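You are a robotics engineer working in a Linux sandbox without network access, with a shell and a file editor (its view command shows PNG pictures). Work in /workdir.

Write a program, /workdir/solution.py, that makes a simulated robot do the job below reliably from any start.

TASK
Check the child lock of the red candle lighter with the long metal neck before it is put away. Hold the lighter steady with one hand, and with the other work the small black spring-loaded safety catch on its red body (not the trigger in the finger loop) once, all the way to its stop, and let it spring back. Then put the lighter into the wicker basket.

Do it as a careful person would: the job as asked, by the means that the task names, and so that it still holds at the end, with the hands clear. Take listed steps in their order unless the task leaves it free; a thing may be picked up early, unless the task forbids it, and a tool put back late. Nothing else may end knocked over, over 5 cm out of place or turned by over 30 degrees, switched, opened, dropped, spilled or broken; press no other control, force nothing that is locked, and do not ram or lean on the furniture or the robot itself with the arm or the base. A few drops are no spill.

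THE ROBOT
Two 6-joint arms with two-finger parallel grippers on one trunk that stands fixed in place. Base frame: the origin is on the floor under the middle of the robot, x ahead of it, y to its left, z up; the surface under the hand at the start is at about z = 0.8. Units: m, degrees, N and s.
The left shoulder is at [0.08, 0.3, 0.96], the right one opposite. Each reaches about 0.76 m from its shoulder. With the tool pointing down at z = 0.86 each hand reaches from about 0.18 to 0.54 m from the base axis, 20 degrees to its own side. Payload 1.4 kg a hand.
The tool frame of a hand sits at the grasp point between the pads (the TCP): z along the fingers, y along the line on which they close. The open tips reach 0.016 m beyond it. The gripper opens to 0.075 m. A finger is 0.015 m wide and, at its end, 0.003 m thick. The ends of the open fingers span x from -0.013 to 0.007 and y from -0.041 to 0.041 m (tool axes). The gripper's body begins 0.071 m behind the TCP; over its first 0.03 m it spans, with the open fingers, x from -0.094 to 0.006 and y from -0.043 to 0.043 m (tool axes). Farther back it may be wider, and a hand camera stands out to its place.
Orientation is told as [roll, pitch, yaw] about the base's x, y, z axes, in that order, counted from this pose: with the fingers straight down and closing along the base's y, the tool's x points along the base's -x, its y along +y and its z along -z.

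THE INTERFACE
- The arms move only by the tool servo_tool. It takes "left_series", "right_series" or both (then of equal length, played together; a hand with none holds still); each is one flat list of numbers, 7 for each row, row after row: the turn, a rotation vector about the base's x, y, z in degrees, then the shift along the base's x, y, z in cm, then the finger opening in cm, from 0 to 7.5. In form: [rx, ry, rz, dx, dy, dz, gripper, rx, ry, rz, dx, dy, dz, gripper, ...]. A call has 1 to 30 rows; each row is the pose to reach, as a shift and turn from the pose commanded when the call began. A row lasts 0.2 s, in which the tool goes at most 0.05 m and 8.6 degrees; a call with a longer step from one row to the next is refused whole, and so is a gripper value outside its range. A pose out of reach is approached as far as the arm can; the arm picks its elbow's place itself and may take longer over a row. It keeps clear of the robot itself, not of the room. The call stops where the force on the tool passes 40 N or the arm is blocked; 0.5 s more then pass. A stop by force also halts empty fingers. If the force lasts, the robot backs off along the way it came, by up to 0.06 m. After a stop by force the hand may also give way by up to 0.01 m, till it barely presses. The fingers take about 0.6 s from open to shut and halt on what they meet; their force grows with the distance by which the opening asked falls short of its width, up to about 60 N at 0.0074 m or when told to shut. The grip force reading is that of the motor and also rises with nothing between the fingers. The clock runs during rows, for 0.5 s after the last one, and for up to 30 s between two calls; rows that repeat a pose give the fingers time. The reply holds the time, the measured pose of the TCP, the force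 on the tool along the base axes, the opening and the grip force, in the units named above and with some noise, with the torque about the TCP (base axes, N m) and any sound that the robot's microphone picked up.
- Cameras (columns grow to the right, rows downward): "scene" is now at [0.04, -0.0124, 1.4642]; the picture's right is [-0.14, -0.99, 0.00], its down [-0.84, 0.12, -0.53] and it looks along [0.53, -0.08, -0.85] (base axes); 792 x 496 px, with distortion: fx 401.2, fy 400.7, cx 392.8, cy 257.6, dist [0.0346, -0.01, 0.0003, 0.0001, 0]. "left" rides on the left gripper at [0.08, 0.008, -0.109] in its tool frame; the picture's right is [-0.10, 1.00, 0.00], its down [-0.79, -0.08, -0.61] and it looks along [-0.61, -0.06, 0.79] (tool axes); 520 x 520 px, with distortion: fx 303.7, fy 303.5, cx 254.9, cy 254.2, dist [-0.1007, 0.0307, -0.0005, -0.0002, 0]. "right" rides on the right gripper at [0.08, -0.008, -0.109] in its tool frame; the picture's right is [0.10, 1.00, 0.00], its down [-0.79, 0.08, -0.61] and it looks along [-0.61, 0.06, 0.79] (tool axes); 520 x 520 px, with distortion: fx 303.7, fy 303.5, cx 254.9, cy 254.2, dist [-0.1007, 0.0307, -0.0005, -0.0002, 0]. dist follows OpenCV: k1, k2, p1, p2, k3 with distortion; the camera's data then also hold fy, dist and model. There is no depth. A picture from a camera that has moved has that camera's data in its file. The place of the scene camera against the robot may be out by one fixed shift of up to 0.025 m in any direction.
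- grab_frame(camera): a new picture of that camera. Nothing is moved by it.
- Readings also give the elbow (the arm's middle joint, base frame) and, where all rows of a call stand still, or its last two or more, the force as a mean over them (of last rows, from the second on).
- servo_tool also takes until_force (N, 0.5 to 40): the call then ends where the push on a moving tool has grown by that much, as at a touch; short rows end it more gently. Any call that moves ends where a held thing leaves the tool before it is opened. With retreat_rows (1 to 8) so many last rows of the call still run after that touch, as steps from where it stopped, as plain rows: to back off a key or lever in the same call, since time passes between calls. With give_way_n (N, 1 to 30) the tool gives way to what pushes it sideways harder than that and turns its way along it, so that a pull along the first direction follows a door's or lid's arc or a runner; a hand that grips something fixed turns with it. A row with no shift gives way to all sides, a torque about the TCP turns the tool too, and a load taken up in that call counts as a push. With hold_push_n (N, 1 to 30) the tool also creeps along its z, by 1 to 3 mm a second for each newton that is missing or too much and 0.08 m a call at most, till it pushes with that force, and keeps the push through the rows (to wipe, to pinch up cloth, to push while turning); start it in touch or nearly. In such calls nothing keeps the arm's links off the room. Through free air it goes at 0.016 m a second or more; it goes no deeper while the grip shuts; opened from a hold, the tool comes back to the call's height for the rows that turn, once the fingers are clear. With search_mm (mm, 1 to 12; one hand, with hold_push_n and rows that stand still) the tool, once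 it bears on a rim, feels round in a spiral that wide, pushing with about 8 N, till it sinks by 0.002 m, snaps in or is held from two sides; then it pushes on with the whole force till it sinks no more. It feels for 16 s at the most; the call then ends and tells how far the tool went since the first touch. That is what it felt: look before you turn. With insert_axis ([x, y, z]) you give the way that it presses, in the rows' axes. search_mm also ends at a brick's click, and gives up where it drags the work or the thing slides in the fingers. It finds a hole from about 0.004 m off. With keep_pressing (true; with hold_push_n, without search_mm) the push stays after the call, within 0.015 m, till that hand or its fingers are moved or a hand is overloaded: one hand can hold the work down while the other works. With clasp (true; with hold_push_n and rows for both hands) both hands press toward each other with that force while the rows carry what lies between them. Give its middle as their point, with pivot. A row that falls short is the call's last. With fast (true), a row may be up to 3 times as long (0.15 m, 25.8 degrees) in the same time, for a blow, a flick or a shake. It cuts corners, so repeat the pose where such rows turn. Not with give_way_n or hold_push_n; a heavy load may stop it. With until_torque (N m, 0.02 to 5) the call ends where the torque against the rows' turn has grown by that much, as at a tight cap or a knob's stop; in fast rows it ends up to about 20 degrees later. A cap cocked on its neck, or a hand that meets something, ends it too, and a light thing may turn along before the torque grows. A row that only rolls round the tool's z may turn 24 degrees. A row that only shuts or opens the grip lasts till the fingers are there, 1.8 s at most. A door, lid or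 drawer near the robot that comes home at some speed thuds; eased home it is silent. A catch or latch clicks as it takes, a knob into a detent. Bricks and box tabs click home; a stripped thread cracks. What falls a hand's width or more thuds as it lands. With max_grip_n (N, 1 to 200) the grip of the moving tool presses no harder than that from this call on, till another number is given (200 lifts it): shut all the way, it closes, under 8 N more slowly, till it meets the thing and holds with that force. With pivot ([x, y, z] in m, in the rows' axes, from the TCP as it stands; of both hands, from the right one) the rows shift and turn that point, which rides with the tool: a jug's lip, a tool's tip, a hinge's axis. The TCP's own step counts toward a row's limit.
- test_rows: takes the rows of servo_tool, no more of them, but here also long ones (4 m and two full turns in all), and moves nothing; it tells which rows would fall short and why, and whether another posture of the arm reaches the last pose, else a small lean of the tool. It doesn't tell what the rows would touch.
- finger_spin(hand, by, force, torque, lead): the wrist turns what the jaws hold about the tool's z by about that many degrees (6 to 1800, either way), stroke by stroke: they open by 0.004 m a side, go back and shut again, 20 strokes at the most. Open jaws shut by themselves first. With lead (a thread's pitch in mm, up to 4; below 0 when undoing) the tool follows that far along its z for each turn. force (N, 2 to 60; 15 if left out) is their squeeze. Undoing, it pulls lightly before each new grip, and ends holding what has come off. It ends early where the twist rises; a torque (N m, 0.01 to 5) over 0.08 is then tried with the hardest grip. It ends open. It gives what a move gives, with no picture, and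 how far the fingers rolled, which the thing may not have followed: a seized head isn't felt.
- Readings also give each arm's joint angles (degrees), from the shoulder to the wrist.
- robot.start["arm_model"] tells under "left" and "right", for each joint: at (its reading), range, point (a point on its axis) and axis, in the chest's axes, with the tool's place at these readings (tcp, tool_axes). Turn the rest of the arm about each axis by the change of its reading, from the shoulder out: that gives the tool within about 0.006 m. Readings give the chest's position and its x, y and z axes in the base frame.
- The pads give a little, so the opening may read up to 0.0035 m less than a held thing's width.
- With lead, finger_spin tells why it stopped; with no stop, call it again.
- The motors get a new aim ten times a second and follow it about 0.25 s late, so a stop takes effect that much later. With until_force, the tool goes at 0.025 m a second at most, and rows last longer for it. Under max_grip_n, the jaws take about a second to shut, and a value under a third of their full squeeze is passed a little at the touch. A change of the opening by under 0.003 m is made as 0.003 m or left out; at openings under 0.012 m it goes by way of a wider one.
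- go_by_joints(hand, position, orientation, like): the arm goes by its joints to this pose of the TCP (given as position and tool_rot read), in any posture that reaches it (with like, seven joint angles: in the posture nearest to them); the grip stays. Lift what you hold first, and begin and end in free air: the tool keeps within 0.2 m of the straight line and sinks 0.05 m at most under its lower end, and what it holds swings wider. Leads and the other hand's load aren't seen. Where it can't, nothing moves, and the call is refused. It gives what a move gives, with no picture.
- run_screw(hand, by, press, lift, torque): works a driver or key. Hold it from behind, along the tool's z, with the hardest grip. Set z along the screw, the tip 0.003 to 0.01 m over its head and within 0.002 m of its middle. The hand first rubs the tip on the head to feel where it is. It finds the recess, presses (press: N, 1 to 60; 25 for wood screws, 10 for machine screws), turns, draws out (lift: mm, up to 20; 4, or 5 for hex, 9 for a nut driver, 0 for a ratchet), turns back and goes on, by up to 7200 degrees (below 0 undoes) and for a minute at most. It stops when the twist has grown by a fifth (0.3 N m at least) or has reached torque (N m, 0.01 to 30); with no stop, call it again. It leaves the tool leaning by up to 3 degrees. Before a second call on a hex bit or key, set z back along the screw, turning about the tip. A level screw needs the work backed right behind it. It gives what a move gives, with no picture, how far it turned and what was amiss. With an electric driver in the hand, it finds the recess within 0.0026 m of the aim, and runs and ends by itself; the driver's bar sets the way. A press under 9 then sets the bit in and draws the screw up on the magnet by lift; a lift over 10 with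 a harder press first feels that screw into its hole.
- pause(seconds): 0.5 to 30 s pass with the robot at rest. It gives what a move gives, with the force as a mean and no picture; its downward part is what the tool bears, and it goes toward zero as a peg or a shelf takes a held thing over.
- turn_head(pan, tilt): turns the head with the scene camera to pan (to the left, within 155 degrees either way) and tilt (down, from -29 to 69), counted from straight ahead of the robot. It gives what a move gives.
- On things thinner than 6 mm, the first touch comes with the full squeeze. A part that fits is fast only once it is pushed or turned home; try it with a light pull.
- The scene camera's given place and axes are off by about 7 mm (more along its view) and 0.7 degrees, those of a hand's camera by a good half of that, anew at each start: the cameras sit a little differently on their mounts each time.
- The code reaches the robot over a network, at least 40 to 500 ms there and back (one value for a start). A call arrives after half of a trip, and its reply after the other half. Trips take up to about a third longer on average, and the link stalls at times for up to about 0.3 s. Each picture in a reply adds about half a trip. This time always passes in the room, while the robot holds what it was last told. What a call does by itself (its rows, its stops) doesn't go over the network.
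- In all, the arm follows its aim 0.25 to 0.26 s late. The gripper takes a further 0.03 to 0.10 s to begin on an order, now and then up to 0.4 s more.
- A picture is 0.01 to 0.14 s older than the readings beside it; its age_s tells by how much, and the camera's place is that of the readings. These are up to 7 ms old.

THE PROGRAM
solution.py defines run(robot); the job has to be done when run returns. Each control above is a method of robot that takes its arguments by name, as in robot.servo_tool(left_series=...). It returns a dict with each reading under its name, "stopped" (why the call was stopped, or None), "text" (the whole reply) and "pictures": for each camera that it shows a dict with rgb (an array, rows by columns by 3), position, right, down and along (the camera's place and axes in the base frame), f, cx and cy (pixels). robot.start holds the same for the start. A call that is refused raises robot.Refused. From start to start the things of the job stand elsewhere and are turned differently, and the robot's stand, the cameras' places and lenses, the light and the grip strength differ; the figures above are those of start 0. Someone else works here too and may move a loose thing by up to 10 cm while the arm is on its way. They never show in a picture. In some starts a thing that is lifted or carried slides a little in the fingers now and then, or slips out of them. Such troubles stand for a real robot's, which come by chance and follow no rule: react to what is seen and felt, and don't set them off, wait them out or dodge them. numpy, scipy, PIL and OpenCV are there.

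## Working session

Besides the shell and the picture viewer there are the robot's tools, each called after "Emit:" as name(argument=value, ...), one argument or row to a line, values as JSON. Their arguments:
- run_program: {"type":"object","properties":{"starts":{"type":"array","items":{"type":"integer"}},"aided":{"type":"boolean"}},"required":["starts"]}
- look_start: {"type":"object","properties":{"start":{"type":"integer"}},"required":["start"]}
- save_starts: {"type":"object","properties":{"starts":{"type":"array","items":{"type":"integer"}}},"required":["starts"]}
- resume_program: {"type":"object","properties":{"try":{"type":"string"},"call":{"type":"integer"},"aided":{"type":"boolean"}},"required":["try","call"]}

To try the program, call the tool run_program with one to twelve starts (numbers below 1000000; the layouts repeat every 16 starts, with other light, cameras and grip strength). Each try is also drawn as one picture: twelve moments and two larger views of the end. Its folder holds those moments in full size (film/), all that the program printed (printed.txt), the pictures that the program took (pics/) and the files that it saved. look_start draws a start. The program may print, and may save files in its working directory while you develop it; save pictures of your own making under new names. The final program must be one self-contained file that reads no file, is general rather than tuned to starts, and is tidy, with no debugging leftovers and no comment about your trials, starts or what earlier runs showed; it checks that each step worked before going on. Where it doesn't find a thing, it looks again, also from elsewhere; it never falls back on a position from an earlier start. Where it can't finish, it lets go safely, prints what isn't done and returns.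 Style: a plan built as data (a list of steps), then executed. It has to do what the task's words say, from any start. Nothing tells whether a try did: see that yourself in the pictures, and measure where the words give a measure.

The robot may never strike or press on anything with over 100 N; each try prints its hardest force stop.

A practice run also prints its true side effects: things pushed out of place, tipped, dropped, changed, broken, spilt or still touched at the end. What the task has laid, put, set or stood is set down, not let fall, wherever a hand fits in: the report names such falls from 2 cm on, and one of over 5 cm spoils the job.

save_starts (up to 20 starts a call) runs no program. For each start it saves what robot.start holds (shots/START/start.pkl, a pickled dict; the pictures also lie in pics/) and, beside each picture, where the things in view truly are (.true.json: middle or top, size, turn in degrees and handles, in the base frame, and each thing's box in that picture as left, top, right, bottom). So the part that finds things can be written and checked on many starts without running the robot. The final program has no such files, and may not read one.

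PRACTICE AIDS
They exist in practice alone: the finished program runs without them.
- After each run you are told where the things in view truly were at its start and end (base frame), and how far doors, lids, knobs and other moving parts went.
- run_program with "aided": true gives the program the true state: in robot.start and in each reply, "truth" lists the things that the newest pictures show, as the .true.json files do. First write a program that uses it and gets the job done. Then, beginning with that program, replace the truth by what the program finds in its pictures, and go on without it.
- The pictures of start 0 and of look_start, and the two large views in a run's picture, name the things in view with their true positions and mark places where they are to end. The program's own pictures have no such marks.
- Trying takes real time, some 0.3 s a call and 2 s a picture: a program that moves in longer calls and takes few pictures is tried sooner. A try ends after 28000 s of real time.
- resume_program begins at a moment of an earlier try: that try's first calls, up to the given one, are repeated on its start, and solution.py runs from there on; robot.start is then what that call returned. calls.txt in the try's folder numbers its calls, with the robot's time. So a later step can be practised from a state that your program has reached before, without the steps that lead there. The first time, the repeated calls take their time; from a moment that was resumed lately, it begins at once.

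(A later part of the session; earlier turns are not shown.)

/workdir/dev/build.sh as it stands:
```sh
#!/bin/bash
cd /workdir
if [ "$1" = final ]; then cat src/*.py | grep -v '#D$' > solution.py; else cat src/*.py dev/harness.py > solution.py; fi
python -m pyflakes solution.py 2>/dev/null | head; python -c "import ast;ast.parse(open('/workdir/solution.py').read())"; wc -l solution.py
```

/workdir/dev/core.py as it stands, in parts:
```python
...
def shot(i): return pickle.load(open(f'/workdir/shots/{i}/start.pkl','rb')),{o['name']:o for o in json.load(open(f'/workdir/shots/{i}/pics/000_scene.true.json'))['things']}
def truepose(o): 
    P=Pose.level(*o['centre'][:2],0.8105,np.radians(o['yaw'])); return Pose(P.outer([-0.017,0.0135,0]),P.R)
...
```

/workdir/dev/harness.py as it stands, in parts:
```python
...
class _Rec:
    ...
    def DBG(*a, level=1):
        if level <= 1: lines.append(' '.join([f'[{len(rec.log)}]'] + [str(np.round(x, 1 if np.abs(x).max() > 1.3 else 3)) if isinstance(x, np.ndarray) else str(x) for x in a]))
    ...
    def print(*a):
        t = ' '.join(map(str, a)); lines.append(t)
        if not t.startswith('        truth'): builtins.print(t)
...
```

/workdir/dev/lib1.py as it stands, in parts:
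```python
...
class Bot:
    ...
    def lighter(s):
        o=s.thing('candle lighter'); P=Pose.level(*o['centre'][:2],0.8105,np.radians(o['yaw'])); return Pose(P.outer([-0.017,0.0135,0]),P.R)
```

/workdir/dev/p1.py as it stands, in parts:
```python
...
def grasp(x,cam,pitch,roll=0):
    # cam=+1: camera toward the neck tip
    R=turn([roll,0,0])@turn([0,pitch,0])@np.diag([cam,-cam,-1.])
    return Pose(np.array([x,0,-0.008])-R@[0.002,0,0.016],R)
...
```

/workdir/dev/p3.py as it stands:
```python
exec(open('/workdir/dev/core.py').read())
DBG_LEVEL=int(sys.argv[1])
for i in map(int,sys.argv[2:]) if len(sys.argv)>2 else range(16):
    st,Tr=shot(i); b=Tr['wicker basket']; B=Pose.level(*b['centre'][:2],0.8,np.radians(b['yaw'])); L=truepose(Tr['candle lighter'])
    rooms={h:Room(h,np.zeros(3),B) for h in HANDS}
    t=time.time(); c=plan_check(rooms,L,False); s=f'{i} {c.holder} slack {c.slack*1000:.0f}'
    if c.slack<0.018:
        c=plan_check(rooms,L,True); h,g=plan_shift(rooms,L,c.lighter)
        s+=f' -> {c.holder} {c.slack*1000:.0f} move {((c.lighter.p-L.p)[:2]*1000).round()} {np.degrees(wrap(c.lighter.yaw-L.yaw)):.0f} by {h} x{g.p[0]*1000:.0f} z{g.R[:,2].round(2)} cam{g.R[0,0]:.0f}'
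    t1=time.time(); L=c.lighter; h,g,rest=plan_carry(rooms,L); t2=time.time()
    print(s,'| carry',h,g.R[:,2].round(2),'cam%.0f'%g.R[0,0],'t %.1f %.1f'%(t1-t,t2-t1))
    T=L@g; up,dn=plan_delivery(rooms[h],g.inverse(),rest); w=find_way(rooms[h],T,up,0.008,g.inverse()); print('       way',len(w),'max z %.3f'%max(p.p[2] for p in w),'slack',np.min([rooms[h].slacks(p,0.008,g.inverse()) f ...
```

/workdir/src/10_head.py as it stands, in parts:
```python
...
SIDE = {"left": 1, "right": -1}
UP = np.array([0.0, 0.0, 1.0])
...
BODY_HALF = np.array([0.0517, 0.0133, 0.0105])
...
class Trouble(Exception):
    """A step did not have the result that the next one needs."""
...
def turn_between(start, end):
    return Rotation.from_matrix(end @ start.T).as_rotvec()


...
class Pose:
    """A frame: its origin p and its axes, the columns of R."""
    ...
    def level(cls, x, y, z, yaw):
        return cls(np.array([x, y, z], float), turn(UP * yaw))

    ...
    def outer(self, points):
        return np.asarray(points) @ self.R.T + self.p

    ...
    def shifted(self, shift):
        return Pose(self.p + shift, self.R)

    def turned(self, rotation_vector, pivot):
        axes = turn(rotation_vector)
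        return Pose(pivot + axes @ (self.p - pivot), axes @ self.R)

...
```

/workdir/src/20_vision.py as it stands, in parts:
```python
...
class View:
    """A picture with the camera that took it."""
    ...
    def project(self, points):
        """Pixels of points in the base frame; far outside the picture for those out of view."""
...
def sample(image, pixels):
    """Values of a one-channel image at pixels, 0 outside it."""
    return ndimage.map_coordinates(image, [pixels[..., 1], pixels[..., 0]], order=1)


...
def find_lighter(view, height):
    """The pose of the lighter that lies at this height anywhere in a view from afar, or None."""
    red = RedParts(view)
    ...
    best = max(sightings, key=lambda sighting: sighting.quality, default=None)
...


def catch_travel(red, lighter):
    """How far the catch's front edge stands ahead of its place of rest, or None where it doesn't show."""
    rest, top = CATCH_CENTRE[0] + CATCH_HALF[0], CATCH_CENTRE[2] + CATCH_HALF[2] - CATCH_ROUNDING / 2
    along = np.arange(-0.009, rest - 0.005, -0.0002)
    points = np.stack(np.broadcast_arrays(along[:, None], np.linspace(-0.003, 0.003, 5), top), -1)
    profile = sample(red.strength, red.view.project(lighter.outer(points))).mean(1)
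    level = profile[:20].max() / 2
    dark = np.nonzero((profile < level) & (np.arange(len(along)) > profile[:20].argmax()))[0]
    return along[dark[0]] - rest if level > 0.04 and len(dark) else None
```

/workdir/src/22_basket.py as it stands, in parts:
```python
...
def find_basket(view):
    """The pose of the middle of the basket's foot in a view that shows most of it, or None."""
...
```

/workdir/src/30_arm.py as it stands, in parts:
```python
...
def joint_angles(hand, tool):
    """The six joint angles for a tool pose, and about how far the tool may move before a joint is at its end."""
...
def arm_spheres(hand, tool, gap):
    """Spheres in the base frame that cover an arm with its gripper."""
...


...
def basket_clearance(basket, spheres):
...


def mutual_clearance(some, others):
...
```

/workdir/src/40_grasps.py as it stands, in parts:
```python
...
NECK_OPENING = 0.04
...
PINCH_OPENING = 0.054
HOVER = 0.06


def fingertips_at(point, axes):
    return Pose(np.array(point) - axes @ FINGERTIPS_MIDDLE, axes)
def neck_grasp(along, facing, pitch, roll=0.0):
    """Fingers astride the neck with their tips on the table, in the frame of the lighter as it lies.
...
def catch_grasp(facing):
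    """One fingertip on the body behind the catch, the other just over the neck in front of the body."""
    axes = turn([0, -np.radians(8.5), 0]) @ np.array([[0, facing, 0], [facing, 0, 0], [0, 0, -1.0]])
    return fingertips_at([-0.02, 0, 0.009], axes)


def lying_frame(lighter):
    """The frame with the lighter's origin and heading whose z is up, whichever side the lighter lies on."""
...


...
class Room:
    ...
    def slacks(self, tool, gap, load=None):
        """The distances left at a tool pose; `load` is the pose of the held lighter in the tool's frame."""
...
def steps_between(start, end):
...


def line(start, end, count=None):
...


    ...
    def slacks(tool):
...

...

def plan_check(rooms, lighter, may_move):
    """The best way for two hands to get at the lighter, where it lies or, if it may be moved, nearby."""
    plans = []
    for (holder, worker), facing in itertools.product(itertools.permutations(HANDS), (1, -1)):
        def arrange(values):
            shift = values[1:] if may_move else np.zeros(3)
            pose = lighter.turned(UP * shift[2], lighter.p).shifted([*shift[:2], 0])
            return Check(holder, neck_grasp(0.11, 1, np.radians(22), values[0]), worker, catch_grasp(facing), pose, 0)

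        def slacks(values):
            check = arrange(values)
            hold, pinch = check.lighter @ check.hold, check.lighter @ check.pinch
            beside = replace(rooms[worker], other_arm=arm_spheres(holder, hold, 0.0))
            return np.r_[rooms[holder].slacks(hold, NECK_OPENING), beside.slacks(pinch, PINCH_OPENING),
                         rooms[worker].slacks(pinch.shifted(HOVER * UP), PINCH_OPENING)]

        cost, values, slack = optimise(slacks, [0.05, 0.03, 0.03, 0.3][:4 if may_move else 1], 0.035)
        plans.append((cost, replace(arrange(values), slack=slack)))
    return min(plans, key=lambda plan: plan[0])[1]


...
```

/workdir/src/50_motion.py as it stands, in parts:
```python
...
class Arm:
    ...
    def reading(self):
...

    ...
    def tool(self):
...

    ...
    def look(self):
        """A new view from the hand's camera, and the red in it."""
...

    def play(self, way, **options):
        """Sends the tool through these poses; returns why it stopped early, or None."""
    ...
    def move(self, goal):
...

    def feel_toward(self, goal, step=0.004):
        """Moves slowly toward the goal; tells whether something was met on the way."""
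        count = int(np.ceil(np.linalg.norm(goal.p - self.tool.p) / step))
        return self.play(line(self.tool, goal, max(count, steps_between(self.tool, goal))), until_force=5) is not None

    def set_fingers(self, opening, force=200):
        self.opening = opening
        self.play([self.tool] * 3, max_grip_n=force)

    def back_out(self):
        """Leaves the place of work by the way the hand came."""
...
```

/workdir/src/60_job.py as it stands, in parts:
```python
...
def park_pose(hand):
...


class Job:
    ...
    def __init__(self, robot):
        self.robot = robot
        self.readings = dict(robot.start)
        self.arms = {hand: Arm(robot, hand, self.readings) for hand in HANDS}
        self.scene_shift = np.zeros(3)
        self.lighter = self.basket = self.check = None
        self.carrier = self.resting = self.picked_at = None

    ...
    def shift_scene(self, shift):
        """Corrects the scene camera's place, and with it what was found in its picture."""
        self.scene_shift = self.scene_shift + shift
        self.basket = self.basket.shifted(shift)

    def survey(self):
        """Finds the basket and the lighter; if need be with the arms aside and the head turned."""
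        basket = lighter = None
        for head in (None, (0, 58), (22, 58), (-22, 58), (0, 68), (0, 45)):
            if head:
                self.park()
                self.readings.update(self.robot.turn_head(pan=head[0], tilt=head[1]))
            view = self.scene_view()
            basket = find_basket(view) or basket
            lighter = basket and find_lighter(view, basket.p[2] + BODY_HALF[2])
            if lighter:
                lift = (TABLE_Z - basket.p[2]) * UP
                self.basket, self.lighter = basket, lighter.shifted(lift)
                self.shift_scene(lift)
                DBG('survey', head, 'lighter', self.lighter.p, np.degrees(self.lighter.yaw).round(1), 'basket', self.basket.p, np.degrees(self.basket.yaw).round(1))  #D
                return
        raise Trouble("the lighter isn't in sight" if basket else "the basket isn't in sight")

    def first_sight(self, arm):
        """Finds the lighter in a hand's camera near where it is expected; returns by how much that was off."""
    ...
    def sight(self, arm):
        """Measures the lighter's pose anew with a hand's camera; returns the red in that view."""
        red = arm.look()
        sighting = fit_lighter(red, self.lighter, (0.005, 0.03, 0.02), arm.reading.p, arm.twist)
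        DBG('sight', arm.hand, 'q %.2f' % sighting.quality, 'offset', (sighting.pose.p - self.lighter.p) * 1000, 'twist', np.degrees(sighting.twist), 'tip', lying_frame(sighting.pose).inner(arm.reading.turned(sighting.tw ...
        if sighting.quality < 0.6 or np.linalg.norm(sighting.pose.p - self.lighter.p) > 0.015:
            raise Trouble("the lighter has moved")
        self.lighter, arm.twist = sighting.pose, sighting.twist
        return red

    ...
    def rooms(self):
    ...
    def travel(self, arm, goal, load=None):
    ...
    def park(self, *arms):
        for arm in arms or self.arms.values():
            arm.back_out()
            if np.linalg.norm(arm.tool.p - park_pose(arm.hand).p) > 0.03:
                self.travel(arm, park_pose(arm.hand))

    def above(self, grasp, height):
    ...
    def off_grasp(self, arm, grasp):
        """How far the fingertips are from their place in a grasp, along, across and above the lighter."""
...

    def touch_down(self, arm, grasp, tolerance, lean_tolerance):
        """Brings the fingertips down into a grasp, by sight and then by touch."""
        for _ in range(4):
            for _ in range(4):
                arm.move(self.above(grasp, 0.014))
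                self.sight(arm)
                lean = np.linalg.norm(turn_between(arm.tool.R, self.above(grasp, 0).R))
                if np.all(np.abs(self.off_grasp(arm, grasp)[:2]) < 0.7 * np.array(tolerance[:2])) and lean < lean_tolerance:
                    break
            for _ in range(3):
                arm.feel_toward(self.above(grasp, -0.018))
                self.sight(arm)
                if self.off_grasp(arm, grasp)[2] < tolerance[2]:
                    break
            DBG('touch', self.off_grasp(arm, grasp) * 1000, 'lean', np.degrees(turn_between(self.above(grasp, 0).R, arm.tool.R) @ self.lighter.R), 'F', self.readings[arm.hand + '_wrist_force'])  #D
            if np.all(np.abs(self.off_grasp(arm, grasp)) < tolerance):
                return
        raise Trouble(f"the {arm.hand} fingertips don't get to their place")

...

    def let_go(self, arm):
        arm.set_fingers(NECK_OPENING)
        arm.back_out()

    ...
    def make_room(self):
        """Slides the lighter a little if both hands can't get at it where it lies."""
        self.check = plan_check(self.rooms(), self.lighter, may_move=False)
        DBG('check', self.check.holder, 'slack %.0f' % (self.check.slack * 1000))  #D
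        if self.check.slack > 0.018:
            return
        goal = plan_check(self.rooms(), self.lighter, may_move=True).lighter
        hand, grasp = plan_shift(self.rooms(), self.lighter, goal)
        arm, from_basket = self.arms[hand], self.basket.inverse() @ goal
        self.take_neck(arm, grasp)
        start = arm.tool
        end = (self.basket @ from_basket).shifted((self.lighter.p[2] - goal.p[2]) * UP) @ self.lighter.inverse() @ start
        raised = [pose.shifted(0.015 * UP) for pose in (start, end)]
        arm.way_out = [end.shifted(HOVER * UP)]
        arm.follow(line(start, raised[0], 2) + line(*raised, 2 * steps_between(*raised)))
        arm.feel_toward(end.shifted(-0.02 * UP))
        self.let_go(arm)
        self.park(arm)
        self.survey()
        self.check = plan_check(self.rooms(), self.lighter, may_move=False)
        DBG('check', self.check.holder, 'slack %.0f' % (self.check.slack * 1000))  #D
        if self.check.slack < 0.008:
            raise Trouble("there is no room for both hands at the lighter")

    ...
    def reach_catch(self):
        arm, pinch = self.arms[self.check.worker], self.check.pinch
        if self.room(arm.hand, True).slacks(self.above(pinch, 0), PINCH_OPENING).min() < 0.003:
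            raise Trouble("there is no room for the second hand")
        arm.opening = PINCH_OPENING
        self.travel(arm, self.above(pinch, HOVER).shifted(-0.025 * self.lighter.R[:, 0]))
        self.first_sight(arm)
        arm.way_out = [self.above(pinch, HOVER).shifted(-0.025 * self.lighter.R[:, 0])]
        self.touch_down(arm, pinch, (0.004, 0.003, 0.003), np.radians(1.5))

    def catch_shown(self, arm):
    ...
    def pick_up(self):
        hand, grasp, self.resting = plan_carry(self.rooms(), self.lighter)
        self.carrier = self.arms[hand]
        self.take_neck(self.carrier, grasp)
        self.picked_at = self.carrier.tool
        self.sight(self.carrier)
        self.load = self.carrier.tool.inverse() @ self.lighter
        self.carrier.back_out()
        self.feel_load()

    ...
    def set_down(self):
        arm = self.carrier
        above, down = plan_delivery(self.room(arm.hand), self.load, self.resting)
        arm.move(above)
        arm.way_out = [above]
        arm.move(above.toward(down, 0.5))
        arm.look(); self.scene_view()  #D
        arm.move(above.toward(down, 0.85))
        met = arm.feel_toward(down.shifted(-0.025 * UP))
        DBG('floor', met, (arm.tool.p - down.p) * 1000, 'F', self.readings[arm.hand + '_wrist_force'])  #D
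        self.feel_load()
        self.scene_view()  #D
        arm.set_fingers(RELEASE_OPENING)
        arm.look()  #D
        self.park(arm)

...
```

View /workdir/dev/a.png

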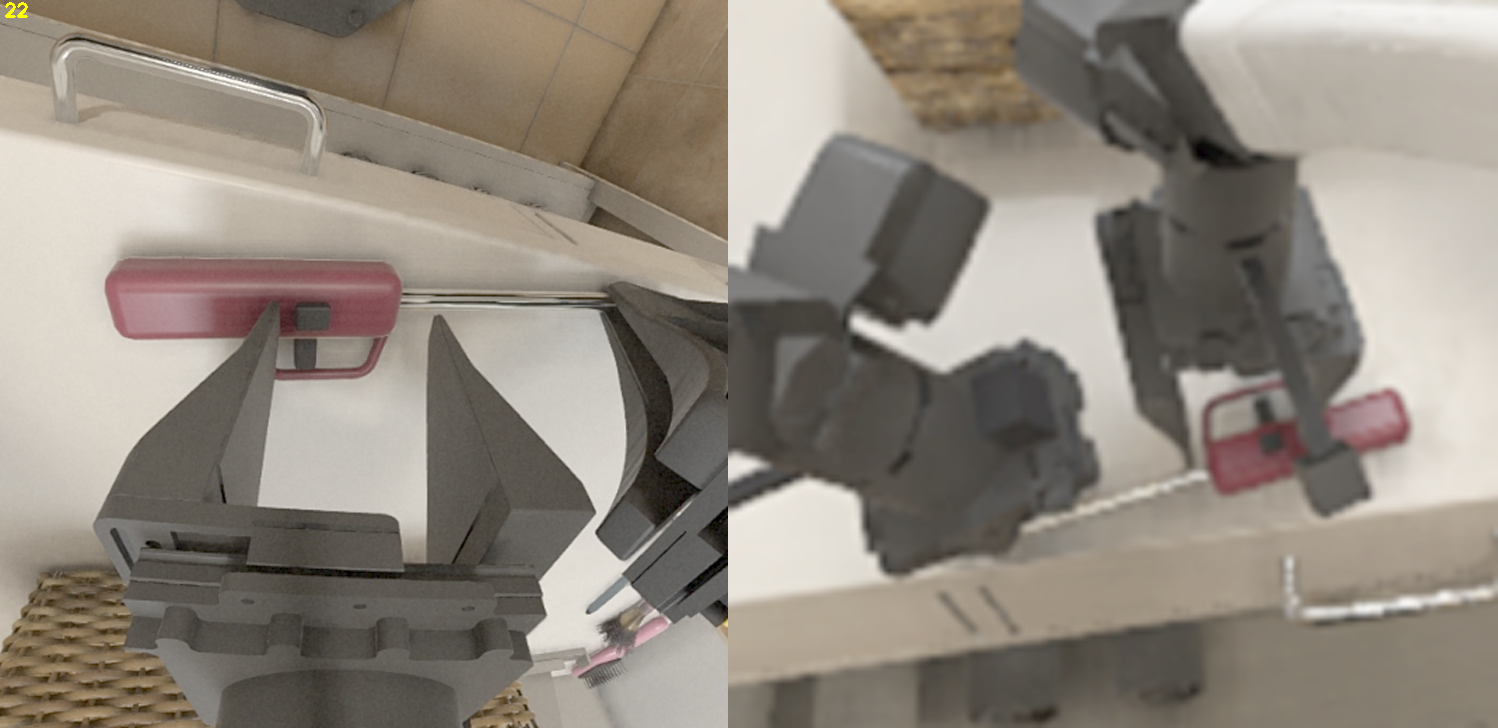

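```bash
cd /workdir && sed -i 's/axes = turn(\[0, -np.radians(8.5), 0\])/axes = turn([0, np.radians(8.5), 0])/' src/40_grasps.py && cat > dev/p2.py <<'EOF'
exec(open('/workdir/dev/core.py').read())
L=Pose.level(0.33,0,0.8105,np.pi/2)
for gap in (0.054,0.05):
  for gx in (0.1,0.11,0.115,0.12):
    print(gap,gx,[round(1000*mutual_clearance(arm_spheres('left',L@neck_grasp(gx,1,np.radians(p)),0.008),arm_spheres('right',L@catch_grasp(1),gap))) for p in (20,25,30,35,40)])
for gx,pt in ((0.115,32),(0.11,38)):
 for i in range(16):
    st,Tr=shot(i); b=Tr['wicker basket']; B=Pose.level(*b['centre'][:2],0.8,np.radians(b['yaw'])); L=truepose(Tr['candle lighter'])
    H,P=('left','right') if np.sin(L.yaw)>0 else ('right','left'); TH=L@neck_grasp(gx,1,np.radians(pt)); TP=L@catch_grasp(SIDE[H])
    SH,SP=arm_spheres(H,TH,0.04),arm_spheres(P,TP,0.054)
    print(i,H,round(np.degrees(L.yaw)),'joint',round(joint_angles(H,TH)[1]*1000),round(joint_angles(P,TP)[1]*1000),'basket',round(basket_clearance(B,SH)*1000),round(basket_clearance(B,SP)*1000),'mutual',round(mutual_clearance(SH,SP)*1000),np.degrees(joint_angles(H,TH)[0]).round(),np.degrees(joint_angles(P,TP)[0]).round(),'cam z %.3f'%TH.outer([0.086,0,-0.112])[2])
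 break
EOF
python dev/p2.py; grep -i -A6 "row" runs/006_start0/printed.txt | grep -v -E "^(touch|pinch|press|open| )" | head -12 | cut -c1-300
```

```text
0.054 0.1 [-12, 2, 14, 23, 33]
0.054 0.11 [-4, 11, 23, 33, 43]
0.054 0.115 [0, 16, 28, 38, 48]
0.054 0.12 [5, 21, 33, 43, 52]
0.05 0.1 [-12, 2, 14, 23, 33]
0.05 0.11 [-4, 11, 23, 33, 43]
0.05 0.115 [0, 16, 28, 38, 48]
0.05 0.12 [5, 21, 33, 43, 53]
0 left 101 joint 89 44 basket 178 114 mutual 32 [ 22.   6. 141.  14.  63. -53.] [48. 53. 61. 71. 97. 38.] cam z 0.864
1 right -115 joint 100 -52 basket 143 42 mutual 32 [ 14.  10. 137.  12.  66. -47.] [47. 78. 14. 91. 98. 22.] cam z 0.864
2 left 104 joint 114 67 basket 73 -9 mutual 32 [ 34.  14. 132.   9.  69. -37.] [40. 44. 77. 62. 98. 26.] cam z 0.864
3 left 94 joint 115 89 basket 107 47 mutual 32 [ 41.  15. 131.  10.  68. -40.] [ 40.  30. 101.  54.  97.  36.] cam z 0.864
4 right -153 joint 56 31 basket 174 34 mutual 32 [ 50.  -4. 154.   1. 102.  20.] [ 53.  61.  46.  71.  98. -10.] cam z 0.864
5 left 91 joint 154 47 basket 27 -20 mutual 32 [ 26.  28. 111.  26.  62. -59.] [36. 52. 63. 70. 97. 35.] cam z 0.864
6 left 76 joint 135 80 basket 54 56 mutual 32 [ 34.  32. 103.  32.  60. -66.] [32. 34. 95. 58. 96. 47.] cam z 0.864
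7 right -68 joint 128 92 basket 62 74 mutual 32 [ 40.  38.  93.  38.  60. -69.] [ 28.  25. 109.  53.  95.  50.] cam z 0.864
8 left 49 joint -25 9 basket 32 59 mutual 21 [   8.   39.   92.   68.   64. -128.] [52. 65. 39. 85. 90. 93.] cam z 0.864
9 right -98 joint 143 86 basket 76 4 mutual 32 [ 42.  22. 120.  12.  70. -36.] [33. 34. 95. 55. 98. 25.] cam z 0.864
10 left 104 joint 127 69 basket 110 27 mutual 32 [ 35.  18. 126.  10.  70. -36.] [37. 43. 78. 62. 98. 23.] cam z 0.864
11 right -90 joint 102 76 basket 132 95 mutual 32 [ 33.  10. 136.  15.  63. -53.] [46. 36. 91. 59. 96. 46.] cam z 0.864
12 right -77 joint 112 52 basket 38 35 mutual 32 [ 26.  37.  94.  41.  59. -75.] [33. 48. 70. 68. 96. 47.] cam z 0.864
13 right -109 joint 87 51 basket 140 48 mutual 32 [ 28.   6. 142.   7.  69. -38.] [46. 52. 64. 69. 98. 27.] cam z 0.864
14 left 101 joint 89 89 basket 72 -4 mutual 32 [ 44.   7. 141.   4.  72. -30.] [ 44.  30. 100.  54.  97.  33.] cam z 0.864
15 left 69 joint 125 95 basket 80 85 mutual 26 [ 41.  16. 127.  24.  60. -66.] [ 47.  20. 117.  52.  93.  68.] cam z 0.864
tip [116.1   0.   -7.1]
close left t 15.7 cmd [0. 0. 0.] [0. 0. 0.] got [-3.4 -1.3  1.5] [-0.4  0.8 -0.5] z 0.8155 F [-0.9, 0.8, 1.3] gap 0.0 
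--
every row is in reach
--
--
```

```bash
cd /workdir && sed -i 's/neck_grasp(0.11, 1, np.radians(22), values\[0\])/neck_grasp(0.115, 1, np.radians(30), values[0])/' src/40_grasps.py && sed -i 's/if sighting.quality < 0.6 or np.linalg.norm(sighting.pose.p - self.lighter.p) > 0.015/if sighting.quality < 0.35 or np.linalg.norm(sighting.pose.p - self.lighter.p) > 0.015/' src/60_job.py && sed -i 's/range(3):\n            try/range(2):\n            try/' src/90_run.py && python dev/p3.py 0 | grep -v way | cut -c1-130; dev/build.sh
```

```text
0 left slack 11 -> left 28 move [-20. -28.] 5 by left x43 z[ 0.  0. -1.] cam1 | carry left [ 0.03  0.   -1.  ] cam1 t 0.4 2.1
1 left slack -54 -> left 28 move [-11.  17.] -51 by right x43 z[ 0.  0. -1.] cam1 | carry right [ 0.16 -0.01 -0.99] cam1 t 0.4 2.3
2 left slack -9 -> left 28 move [-42.   0.] -5 by left x43 z[ 0.  0. -1.] cam1 | carry right [-0.06  0.02 -1.  ] cam-1 t 0.4 1.7
3 left slack 28 | carry right [-0.01  0.   -1.  ] cam-1 t 0.1 1.9
4 left slack 28 | carry right [ 0.01 -0.01 -1.  ] cam1 t 0.0 1.8
5 left slack -20 -> left 23 move [-62.  11.] -23 by left x41 z[-0.   -0.05 -1.  ] cam1 | carry left [-0.1  -0.02 -0.99] cam-1 t 0.
6 left slack 28 | carry right [-0.06  0.02 -1.  ] cam-1 t 0.1 1.8
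7 right slack 28 | carry left [-0.13 -0.03 -0.99] cam-1 t 0.0 1.9
8 left slack -42 -> left 28 move [-44. -80.] 21 by left x43 z[ 0.  0. -1.] cam1 | carry right [-0.04  0.01 -1.  ] cam-1 t 0.4 1.9
9 right slack 4 -> right 28 move [-25.   6.] 5 by right x47 z[-0.03  0.   -1.  ] cam1 | carry right [-0.04 -0.   -1.  ] cam1 t 0.3
10 left slack 27 | carry right [-0.01  0.01 -1.  ] cam-1 t 0.1 2.0
11 right slack 28 | carry right [-0.13  0.02 -0.99] cam1 t 0.1 2.1
12 right slack 21 | carry right [-0.02  0.   -1.  ] cam1 t 0.0 1.7
13 right slack 19 | carry right [ 0.09 -0.03 -1.  ] cam1 t 0.0 1.5
14 left slack -4 -> left 28 move [-36.  -1.] -6 by left x43 z[ 0.  0. -1.] cam1 | carry left [-0.16  0.02 -0.99] cam1 t 0.3 2.0
15 left slack 22 | carry left [ 0.04  0.02 -1.  ] cam1 t 0.1 1.7
1125 solution.py
```

Emit:
run_program(
  starts=[0],
  aided=true,
)

```text
start 0: the program ran to its end; ended at 159 s after 88 calls; force stops 0; side effects: none; picture: runs/008_start0/film.png
truly, at the start (base frame, m): candle lighter middle [0.341, 0.056, 0.81], turned 101.0 degrees; lighter safety button middle [0.337, 0.006, 0.823], slid to -0.0 (shut 0.0, open 0.012); wicker basket middle [0.67, 0.03, 0.865], turned 90.0 degrees; candle snuffer middle [0.452, -0.4, 0.824], turned 0.0 degrees; sponge middle [0.62, -0.32, 0.816]; first table drawer middle [0.504, 0.417, 0.682], slid to 0.0 (shut 0.0, open 0.34); drinking glass middle [0.6, -0.5, 0.855], turned 0.0 degrees; stylus middle [0.643, 0.42, 0.805], turned 8.0 degrees; lighter trigger middle [0.36, 0.009, 0.81], slid to -0.0 (shut 0.0, open 0.008); third table drawer middle [0.504, -0.527, 0.682], slid to 0.0 (shut 0.0, open 0.34); second table drawer middle [0.504, -0.055, 0.682], slid to 0.0 (shut 0.0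, open 0.34); lid middle [0.63, 0.6, 0.848], turned -80.0 degrees; clay mask jar middle [0.63, 0.6, 0.825], turned -80.0 degrees; screw-top bubble bath bottle middle [0.79, -0.27, 0.891], turned -90.0 degrees; makeup brush middle [0.69, 0.515, 0.816], turned 4.0 degrees; lid middle [0.79, -0.27, 0.978], turned -90.0 degrees
truly, at the end (base frame, m): candle lighter middle [0.31, 0.027, 0.81], turned 104.0 degrees; lighter safety button middle [0.309, -0.024, 0.823], slid to -0.0 (shut 0.0, open 0.012); wicker basket middle [0.67, 0.03, 0.865], turned 90.0 degrees; candle snuffer middle [0.452, -0.4, 0.824], turned 0.0 degrees; sponge middle [0.62, -0.32, 0.816]; first table drawer middle [0.504, 0.417, 0.682], slid to 0.0 (shut 0.0, open 0.34); drinking glass middle [0.6, -0.5, 0.855], turned 0.0 degrees; lighter trigger middle [0.331, -0.02, 0.81], slid to -0.0 (shut 0.0, open 0.008); stylus middle [0.643, 0.42, 0.805], turned 8.0 degrees; third table drawer middle [0.504, -0.527, 0.682], slid to 0.0 (shut 0.0, open 0.34); second table drawer middle [0.504, -0.055, 0.682], slid to 0.0 (shut 0.0, open 0.34); makeup brush middle [0.69, 0.515, 0.816], turned 4.0 degrees
truly, parts that move: lighter safety button slides from 0 (shut) to 12 (open) mm: -0 at the start, -0 to 12 on the way, -0 at the end; first table drawer slides from 0 (shut) to 340 (open) mm: 0 at the start, 0 to 0 on the way, 0 at the end; lighter trigger slides from 0 (shut) to 8 (open) mm: -0 at the start, -0 to -0 on the way, -0 at the end; third table drawer slides from 0 (shut) to 340 (open) mm: 0 at the start, 0 to 0 on the way, 0 at the end; second table drawer slides from 0 (shut) to 340 (open) mm: 0 at the start, 0 to 0 on the way, 0 at the end
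check the child lock: the lighter has moved
put the lighter into the basket: the lighter has moved
put the lighter into the basket: the lighter has moved
put the lighter into the basket: the lighter has moved
not done: put the lighter into the basket
```

```bash
cd /workdir && cut -c1-170 runs/008_start0/dbg.txt | sed -n 1,200p | grep -v "^\[.*== \(survey\|make_room\|park\)"
```

```text
        truth 1 -0.0 -0.0 [0.341, 0.056, 0.81] 101.0 0
[1] survey None lighter [0.333 0.045 0.81 ] 101.2 basket [0.674 0.036 0.8  ] 90.3
[1] check left slack 5
[5] first sight left q 0.88 offset [-3.  -3.9 -0.4] twist [-0.8 -1.6  0.6]
[7] sight left q 0.91 offset [0.  1.5 1. ] twist [-0.3 -1.6  0.5] tip [40.7 -3.1  3.9]
[9] sight left q 0.23 offset [ 5.1 -3.8  0.6] twist [-0.3 -1.6  0.5] tip [ 48.3   3.9 -11.3]
check the child lock: the lighter has moved
[12] survey None lighter [0.33  0.041 0.81 ] 101.1 basket [0.67  0.032 0.8  ] 90.2
[12] check left slack 9
[14] first sight left q 0.87 offset [-0.217  0.055  0.655] twist [-1.3 -1.2  0.7]
[16] sight left q 0.81 offset [1.1 2.2 1.4] twist [-1.236 -1.283  0.586] tip [40.6 -0.7  5.3]
[18] sight left q 0.48 offset [ 0.282  0.178 -1.   ] twist [-1.3 -1.3  0.5] tip [ 43.5   0.4 -10.7]
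[18] touch [-1.5  0.4 -0.2] lean [-0.289 -0.023 -0.707] F [-0.9, 0.8, 0.2]
[19] gap 0.0071
        truth 25 -0.0 -0.0 [0.316, 0.027, 0.81] 105.0 0
[25] survey None lighter [0.306 0.011 0.81 ] 105.0 basket [0.669 0.032 0.8  ] 90.3
[25] check left slack 28
[25] == hold
[27] first sight left q 0.89 offset [ 0.4 -3.9 -3.1] twist [-0.986 -0.733  1.016]
[29] sight left q 0.77 offset [ 2.4 -1.7  1.1] twist [-1.203 -1.139  0.948] tip [115.    3.8   0.1]
[31] sight left q 0.75 offset [ 0.292 -1.     0.307] twist [-1.2 -1.4  0.9] tip [115.3   1.6  -9. ]
[31] touch [0.3 1.6 1.5] lean [-0.783  0.643 -0.918] F [1.6, -0.8, 0.6]
[32] gap 0.0071
[32] == reach_catch
        truth 34 -0.0 -0.0 [0.311, 0.026, 0.811] 104.0 0
[34] first sight right q 1.00 offset [-10.9  10.8   2.4] twist [-1.1  1.5  4.4]
[36] sight right q 0.97 offset [-3.   1.4  1.2] twist [-1.6  1.9  4.4] tip [-22.4  -4.3  25.7]
[38] sight right q 0.98 offset [-0.114  0.203  0.569] twist [-2.   2.2  4.4] tip [-22.4   1.3  16.1]
[40] sight right q 0.99 offset [0.007 0.388 0.209] twist [-2.   2.1  4.4] tip [-21.8   0.9  18.9]
[42] sight right q 0.98 offset [ 0.051 -0.234 -0.42 ] twist [-1.9  2.1  4.4] tip [-21.4   1.5  17. ]
[44] sight right q 0.97 offset [-0.284  0.301 -0.008] twist [-1.8  2.3  4.4] tip [-21.    0.9  15.4]
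[46] sight right q 0.96 offset [ 0.102 -0.108 -0.066] twist [-1.8  2.4  4.5] tip [-19.4  -0.9  11.6]
[46] touch [ 0.6 -0.9  2.6] lean [-0.372 -0.585  0.099] F [1.2, 1.2, -0.9]
[46] == work_catch
[47] sight right q 0.97 offset [-0.003  0.038  0.002] twist [-1.8  2.5  4.5] tip [-19.4  -0.9  11.6]
[47] catch 0.2 gap 0.054 grip 0.2
[50] sight right q 0.97 offset [ 0.463 -0.251 -0.2  ] twist [-1.8  2.4  4.5] tip [-19.    0.    9.2]
[50] catch 0.2 gap 0.044 grip 0.1
        truth 52 0.012 -0.0 [0.311, 0.025, 0.811] 104.0 0
[52] sight right q 0.97 offset [ 0.2 -1.5  0.7] twist [-1.9  2.4  4.5] tip [-13.7  -0.2   8.6]
[52] catch 12.2 gap 0.0274 grip 28.2
[54] sight right q 0.99 offset [-0.018 -0.114  0.256] twist [-2.   2.2  4.5] tip [-13.6  -0.4   8.4]
[54] catch 12.2 gap 0.0274 grip 35.7
        truth 56 -0.0 -0.0 [0.31, 0.027, 0.81] 104.0 0
[56] sight right q 0.98 offset [-1.1  2.9 -0.8] twist [-1.9  2.4  4.4] tip [-20.5   0.1   9.4]
[56] catch 0.6 gap 0.0545 grip 0.0
[56] == release
[62] survey None lighter [0.3   0.007 0.81 ] 103.6 basket [0.67  0.028 0.8  ] 90.2
[62] == pick_up
[64] first sight left q 0.89 offset [1.  6.2 3.5] twist [-1.6 -2.2  0.5]
[66] sight left q 0.88 offset [ 1.1 -0.  -2.1] twist [-1.4 -2.3  0.6] tip [26.6 -1.3  6.5]
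[68] sight left q 0.00 offset [0. 0. 0.] twist [-1.4 -2.3  0.6] tip [26.3 -0.5 -7.8]
put the lighter into the basket: the lighter has moved
[71] survey None lighter [0.301 0.013 0.81 ] 103.5 basket [0.671 0.034 0.8  ] 90.4
[71] == pick_up
[73] first sight left q 0.87 offset [0.9 0.6 4.8] twist [-1.4 -3.1  0.3]
[75] sight left q 0.80 offset [-0.3 -0.1 -2.3] twist [-1.4 -3.   0.1] tip [27.8 -2.8  9.1]
[77] sight left q 0.00 offset [0. 0. 0.] twist [-1.4 -3.   0.1] tip [29.5 -1.7 -1.6]
put the lighter into the basket: the lighter has moved
[80] survey None lighter [0.302 0.014 0.81 ] 103.7 basket [0.671 0.035 0.8  ] 90.3
[80] == pick_up
[82] first sight left q 0.90 offset [1.1 0.8 5.3] twist [-0.9 -3.9  0.4]
[84] sight left q 0.92 offset [-0.4 -1.  -3.4] twist [-0.9 -3.9  0.4] tip [27.8 -1.4  8.1]
[86] sight left q 0.00 offset [0. 0. 0.] twist [-0.9 -3.9  0.4] tip [26.8 -2.3 -7.3]
put the lighter into the basket: the lighter has moved
not done: put the lighter into the basket
```

```bash
cd /workdir && cat > src/23_table.py <<'EOF'


def find_table_edge(view, place, height):
    """The x at which the light table top ends between a place on it and the robot."""
    xs = np.arange(place[0], place[0] - 0.25, -0.002)
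    grid = np.stack(np.broadcast_arrays(xs[:, None], place[1] + np.linspace(-0.15, 0.15, 41), height), -1)
    brightness = np.log(np.maximum(sample(view.rgb.mean(2), view.project(grid)), 1))
    drop = np.median(brightness[:-5] - brightness[5:], axis=1)
    sharp = np.nonzero(drop > 0.1)[0]
    return xs[sharp[0] + 4] if len(sharp) else xs[-1]
EOF
cat > dev/e1.py <<'EOF'
exec(open('/workdir/dev/core.py').read())
for i in range(16):
    st,Tr=shot(i); v=View(st['pictures']['scene']); B=find_basket(v); L=find_lighter(v,B.p[2]+0.0105); G=truepose(Tr['candle lighter'])
    place=L.outer([-0.05,0,0]); e=find_table_edge(v,place,B.p[2])-(L.p[0]-G.p[0])
    xs = np.arange(place[0], place[0] - 0.25, -0.002)
    grid = np.stack(np.broadcast_arrays(xs[:, None], place[1] + np.linspace(-0.15, 0.15, 41), B.p[2]), -1)
    br = np.log(np.maximum(sample(view:=v.rgb.mean(2), v.project(grid)), 1)); drop=np.median(br[:-5]-br[5:],axis=1); k=np.nonzero(drop>0.1)[0][0]
    d=[o['centre'][0] for n,o in Tr.items() if 'drawer' in n]
    print(i,'edge %.3f'%e,'drawer',d[:1],'diff %.3f'%(d[0]-e) if d else '', 'body-edge %.3f'%(G.outer([-0.05,0,0])[0]-e),'before %.2f peak %.2f'%(drop[:max(k-4,1)].max(),drop[k:k+6].max()))
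EOF
python dev/e1.py
```

```text
0 edge 0.297 drawer [0.504] diff 0.207 body-edge 0.044 before 0.04 peak 0.50
1 edge 0.297 drawer [0.504] diff 0.207 body-edge 0.125 before 0.00 peak 0.55
2 edge 0.200 drawer [0.404] diff 0.204 body-edge 0.166 before 0.01 peak 1.14
3 edge 0.296 drawer [0.404] diff 0.108 body-edge 0.008 before 0.20 peak 0.20
4 edge 0.247 drawer [0.454] diff 0.207 body-edge 0.148 before 0.01 peak 0.58
5 edge 0.244 drawer [0.454] diff 0.210 body-edge 0.153 before 0.00 peak 0.56
6 edge 0.294 drawer [0.504] diff 0.210 body-edge 0.035 before -0.00 peak 0.40
7 edge 0.247 drawer [0.454] diff 0.207 body-edge 0.052 before 0.00 peak 0.54
8 edge 0.246 drawer [0.454] diff 0.208 body-edge 0.052 before 0.01 peak 0.57
9 edge 0.247 drawer [0.454] diff 0.207 body-edge 0.105 before 0.09 peak 0.54
10 edge 0.247 drawer [0.454] diff 0.207 body-edge 0.132 before 0.00 peak 0.58
11 edge 0.246 drawer [0.454] diff 0.208 body-edge 0.046 before 0.01 peak 0.57
12 edge 0.248 drawer [0.454] diff 0.206 body-edge 0.134 before 0.01 peak 0.64
13 edge 0.248 drawer [0.454] diff 0.206 body-edge 0.114 before 0.01 peak 0.60
14 edge 0.197 drawer [0.404] diff 0.207 body-edge 0.096 before 0.01 peak 0.99
15 edge 0.196 drawer [0.404] diff 0.208 body-edge 0.012 before 0.04 peak 0.93
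```

```bash
cd /workdir && python - <<'EOF'
s=open('src/23_table.py').read()
s=s.replace("np.linspace(-0.15, 0.15, 41)","np.linspace(-0.26, 0.26, 53)").replace("drop > 0.1","drop > 0.2").replace("sharp[0] + 4","sharp[0] + 3")
open('src/23_table.py','w').write(s)

s=open('src/20_vision.py').read()
s=s.replace('''def catch_travel(''','''def shows_lighter_at(red, lighter):
    """Whether a view agrees with this pose: red along the body and none along the neck, as far as both show."""
    for along, wanted in ((np.r_[-0.095:-0.045:0.004, -0.02:-0.006:0.002], 1), (np.r_[0.014:0.08:0.004], 0)):
        pixels = red.view.project(lighter.outer(np.outer(along, [1, 0, 0]) + [0, 0, 0.005]))
        showing = pixels[sample((~red.hidden).astype(np.float32), pixels) > 0.99]
        if len(showing) > 3 and abs(sample(red.mask.astype(np.float32), showing).mean() - wanted) > 0.5:
            return False
    return True


def catch_travel(''')
open('src/20_vision.py','w').write(s)

s=open('src/40_grasps.py').read()
s=s.replace("def plan_check(rooms, lighter, may_move):","def plan_check(rooms, lighter, table_edge, may_move):")
s=s.replace('''                         rooms[worker].slacks(pinch.shifted(HOVER * UP), PINCH_OPENING)]
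''','''                         rooms[worker].slacks(pinch.shifted(HOVER / 2 * UP), PINCH_OPENING)[0] + 0.015,
                         check.lighter.outer(SUPPORTED)[:, 0] - table_edge + [0.02, -0.01, 0.015]]
''')
s=s.replace("HOVER = 0.06\n","HOVER = 0.06\n# Points of the lighter that belong over the table: the body's end, its middle of weight and the neck's held part.\nSUPPORTED = np.array([[-0.095, 0, 0], [-0.03, 0, 0], [0.115, 0, 0]])\n")
open('src/40_grasps.py','w').write(s)

s=open('src/50_motion.py').read()
a=s.index('    def feel_toward'); b=s.index('    def set_fingers')
s=s[:a]+'''    def feel_down(self, floor):
        """Sinks slowly toward the pose `floor` and beyond till the hand is borne; tells whether it is."""
        for _ in range(4):
            before, aim = self.tool, floor.shifted(-0.028 * UP)
            count = max(int(np.linalg.norm(aim.p - before.p) / 0.004), steps_between(before, aim))
            if not self.play(line(before, aim, count), until_force=8):
                return False
            if before.p[2] - self.tool.p[2] < 0.0015:
                return True
        return False

'''+s[b:]
open('src/50_motion.py','w').write(s)

s=open('src/60_job.py').read()
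a=s.index('    def touch_down'); b=s.index('    def let_go')
s=s[:a]+'''    def line_up(self, arm, grasp, tolerance, lean_tolerance):
        """Steers the fingertips by sight to just above their place in a grasp."""
        for _ in range(4):
            arm.move(self.above(grasp, 0.016))
            self.sight(arm)
            lean = np.linalg.norm(turn_between(arm.tool.R, self.above(grasp, 0).R))
            if np.abs(self.off_grasp(arm, grasp)[:2]).max() < tolerance and lean < lean_tolerance:
                return

    def take_neck(self, arm, grasp):
        """Shuts a hand on the neck of the lighter as it lies."""
        self.park(*(other for other in self.arms.values() if other is not arm))
        arm.opening = NECK_OPENING
        along = lying_frame(self.lighter).R[:, 0] * max(grasp.p[0] - 0.06, 0)
        self.travel(arm, self.above(grasp, HOVER).shifted(-along))
        self.shift_scene(self.first_sight(arm) * [1, 1, 0])
        arm.way_out = [self.above(grasp, HOVER)]
        self.line_up(arm, grasp, 0.005, np.radians(4))
        borne = arm.feel_down(self.above(grasp, 0))
        _, aside, high = self.off_grasp(arm, grasp)
        DBG('touch', borne, self.off_grasp(arm, grasp) * 1000, 'F', self.readings[arm.hand + '_wrist_force'])  #D
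        if abs(aside) > 0.013 or high > 0.008:
            raise Trouble("the fingers didn't get down on both sides of the neck")
        if not shows_lighter_at(arm.look(), lying_frame(self.lighter).turned(-arm.twist, arm.reading.p)):
            raise Trouble("the lighter has moved")
        arm.set_fingers(0.0)
        DBG('gap', arm.gap)  #D
        if not arm.holds_neck:
            raise Trouble("the fingers missed the lighter's neck")

'''+s[b:]
s=s.replace('''        for arm in arms or self.arms.values():
            arm.back_out()
            if np.linalg.norm(arm.tool.p - park_pose(arm.hand).p) > 0.03:
''','''        for arm in arms or self.arms.values():
            arm.back_out()
            if np.linalg.norm(arm.tool.p - park_pose(arm.hand).p) > 0.03:
''')
s=s.replace("plan_check(self.rooms(), self.lighter, may_move","plan_check(self.rooms(), self.lighter, self.table_edge, may_move")
s=s.replace("        arm.feel_toward(end.shifted(-0.02 * UP))\n","        arm.feel_down(end)\n")
s=s.replace('''        self.touch_down(arm, pinch, (0.004, 0.003, 0.003), np.radians(1.5))
''','''        for _ in range(4):
            self.line_up(arm, pinch, 0.0025, np.radians(1.5))
            arm.feel_down(self.above(pinch, 0))
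            self.sight(arm)
            DBG('touch', self.off_grasp(arm, pinch) * 1000, 'lean', np.degrees(turn_between(self.above(pinch, 0).R, arm.tool.R) @ self.lighter.R), 'F', self.readings[arm.hand + '_wrist_force'])  #D
            if np.all(np.abs(self.off_grasp(arm, pinch)) < [0.005, 0.0035, 0.003]):
                return
        raise Trouble("the fingertips don't get to the catch")
''')
s=s.replace('''        self.picked_at = self.carrier.tool
        self.sight(self.carrier)
''','''        self.picked_at = self.carrier.tool
''')
s=s.replace("        met = arm.feel_toward(down.shifted(-0.025 * UP))\n","        met = arm.feel_down(down)\n")
s=s.replace("        self.lighter = self.basket = self.check = None","        self.lighter = self.basket = self.table_edge = self.check = None")
s=s.replace("        self.basket = self.basket.shifted(shift)\n","        self.basket = self.basket.shifted(shift)\n        self.table_edge += shift[0]\n")
s=s.replace("                self.shift_scene(lift)\n","                self.table_edge = find_table_edge(view, lighter.outer([-BODY_HALF[0], 0, 0]), basket.p[2])\n                self.shift_scene(lift)\n")
s=s.replace("np.degrees(self.basket.yaw).round(1))  #D","np.degrees(self.basket.yaw).round(1), 'edge %.3f' % self.table_edge)  #D")
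open('src/60_job.py','w').write(s)
s=open('dev/p3.py').read()
s=s.replace("plan_check(rooms,L,","plan_check(rooms,L,E,").replace("    rooms={","    E=[o['centre'][0] for n,o in Tr.items() if 'drawer' in n][0]-0.207\n    rooms={")
open('dev/p3.py','w').write(s)
EOF
python dev/e1.py | cut -c1-60 | awk '{printf "%s:%s ",$1,$7}'; echo; python dev/p3.py 0 | grep -v way | cut -c1-130; dev/build.sh
```

```text
0:0.207 1:0.207 2:0.204 3:0.206 4:0.207 5:0.208 6:0.210 7:0.205 8:0.208 9:0.205 10:0.207 11:0.206 12:0.204 13:0.204 14:0.207 15:0.206 
0 left slack 27 | carry left [ 0.03  0.   -1.  ] cam1 t 0.1 1.6
1 left slack -54 -> right 21 move [-31.  12.] 44 by right x43 z[ 0.  0. -1.] cam1 | carry right [-0.04  0.   -1.  ] cam-1 t 0.3 1.
2 left slack -9 -> left 28 move [-42.   0.] -5 by left x43 z[ 0.  0. -1.] cam1 | carry right [-0.06  0.02 -1.  ] cam-1 t 0.3 1.5
3 left slack 28 | carry right [-0.01  0.   -1.  ] cam-1 t 0.0 1.7
4 right slack 16 -> right 28 move [-13.   2.] 24 by left x43 z[ 0.  0. -1.] cam1 | carry right [ 0.01 -0.01 -1.  ] cam1 t 0.3 1.7
5 left slack -20 -> left 23 move [-61.  10.] -23 by left x41 z[-0.   -0.05 -1.  ] cam1 | carry left [-0.12 -0.01 -0.99] cam-1 t 0.
6 left slack 27 | carry right [-0.06  0.02 -1.  ] cam-1 t 0.0 1.5
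7 right slack 28 | carry left [-0.13 -0.03 -0.99] cam-1 t 0.0 1.6
8 left slack -15 -> left 28 move [-18. -42.] 22 by left x43 z[ 0.  0. -1.] cam1 | carry left [-0.07 -0.02 -1.  ] cam-1 t 0.3 1.4
9 right slack 4 -> right 28 move [-25.   6.] 5 by right x47 z[-0.03  0.   -1.  ] cam1 | carry right [-0.04 -0.   -1.  ] cam1 t 0.3
10 left slack 27 | carry right [-0.01  0.01 -1.  ] cam-1 t 0.0 1.7
11 right slack 28 | carry right [-0.13  0.02 -0.99] cam1 t 0.0 1.8
12 right slack 28 | carry right [-0.02  0.   -1.  ] cam1 t 0.0 1.5
13 right slack 28 | carry right [ 0.09 -0.03 -1.  ] cam1 t 0.0 1.3
14 left slack -4 -> left 28 move [-36.  -1.] -6 by left x43 z[ 0.  0. -1.] cam1 | carry left [-0.16  0.02 -0.99] cam1 t 0.3 1.7
15 left slack 9 -> left 27 move [30.  3.] -7 by left x43 z[ 0.  0. -1.] cam1 | carry left [ 0.04  0.02 -1.  ] cam1 t 0.3 1.5
1159 solution.py
```

Emit:
run_program(
  starts=[0],
  aided=true,
)

```text
start 0: the program ran to its end; ended at 142 s after 89 calls; force stops 0; side effects: lighter was dropped, not set down; candle lighter was let fall 66 cm into its place; picture: runs/009_start0/film.png
truly, at the start (base frame, m): candle lighter middle [0.341, 0.056, 0.81], turned 101.0 degrees; lighter safety button middle [0.337, 0.006, 0.823], slid to -0.0 (shut 0.0, open 0.012); wicker basket middle [0.67, 0.03, 0.865], turned 90.0 degrees; candle snuffer middle [0.452, -0.4, 0.824], turned 0.0 degrees; sponge middle [0.62, -0.32, 0.816]; first table drawer middle [0.504, 0.417, 0.682], slid to 0.0 (shut 0.0, open 0.34); drinking glass middle [0.6, -0.5, 0.855], turned 0.0 degrees; stylus middle [0.643, 0.42, 0.805], turned 8.0 degrees; lighter trigger middle [0.36, 0.009, 0.81], slid to -0.0 (shut 0.0, open 0.008); third table drawer middle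 [0.504, -0.527, 0.682], slid to 0.0 (shut 0.0, open 0.34); second table drawer middle [0.504, -0.055, 0.682], slid to 0.0 (shut 0.0, open 0.34); lid middle [0.63, 0.6, 0.848], turned -80.0 degrees; clay mask jar middle [0.63, 0.6, 0.825], turned -80.0 degrees; screw-top bubble bath bottle middle [0.79, -0.27, 0.891], turned -90.0 degrees; makeup brush middle [0.69, 0.515, 0.816], turned 4.0 degrees; lid middle [0.79, -0.27, 0.978], turned -90.0 degrees
truly, at the end (base frame, m): candle lighter middle [0.307, 0.028, 0.143], turned 19.0 degrees; lighter safety button middle [0.288, 0.003, 0.101], slid to -0.0 (shut 0.0, open 0.012); wicker basket middle [0.67, 0.03, 0.865], turned 90.0 degrees; candle snuffer middle [0.452, -0.4, 0.824], turned 0.0 degrees; sponge middle [0.62, -0.32, 0.816]; first table drawer middle [0.504, 0.417, 0.682], slid to 0.0 (shut 0.0, open 0.34); drinking glass middle [0.6, -0.5, 0.855], turned 0.0 degrees; stylus middle [0.643, 0.42, 0.805], turned 8.0 degrees; third table drawer middle [0.504, -0.527, 0.682], slid to 0.0 (shut 0.0, open 0.34); second table drawer middle [0.504, -0.055, 0.682], slid to 0.0 (shut 0.0, open 0.34); makeup brush middle [0.69, 0.515, 0.816], turned 4.0 degrees
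truly, parts that move: lighter safety button slides from 0 (shut) to 12 (open) mm: -0 at the start, -0 to 12 on the way, -0 at the end; first table drawer slides from 0 (shut) to 340 (open) mm: 0 at the start, 0 to 0 on the way, 0 at the end; lighter trigger slides from 0 (shut) to 8 (open) mm: -0 at the start, -0 to -0 on the way, -0 at the end; third table drawer slides from 0 (shut) to 340 (open) mm: 0 at the start, 0 to 0 on the way, 0 at the end; second table drawer slides from 0 (shut) to 340 (open) mm: 0 at the start, 0 to 0 on the way, 0 at the end
check the child lock: the lighter isn't where it was last seen
      STOP 65 stopped in row 5 (right hand): the held thing left the tool; the commanded pose is now the measured one
put the lighter into the basket: the right arm was stopped: stopped in row 5 (right hand): the held thing left the tool; the commanded pose is now the measured one
put the lighter into the basket: the lighter isn't in sight
put the lighter into the basket: the lighter isn't in sight
not done: put the lighter into the basket
```

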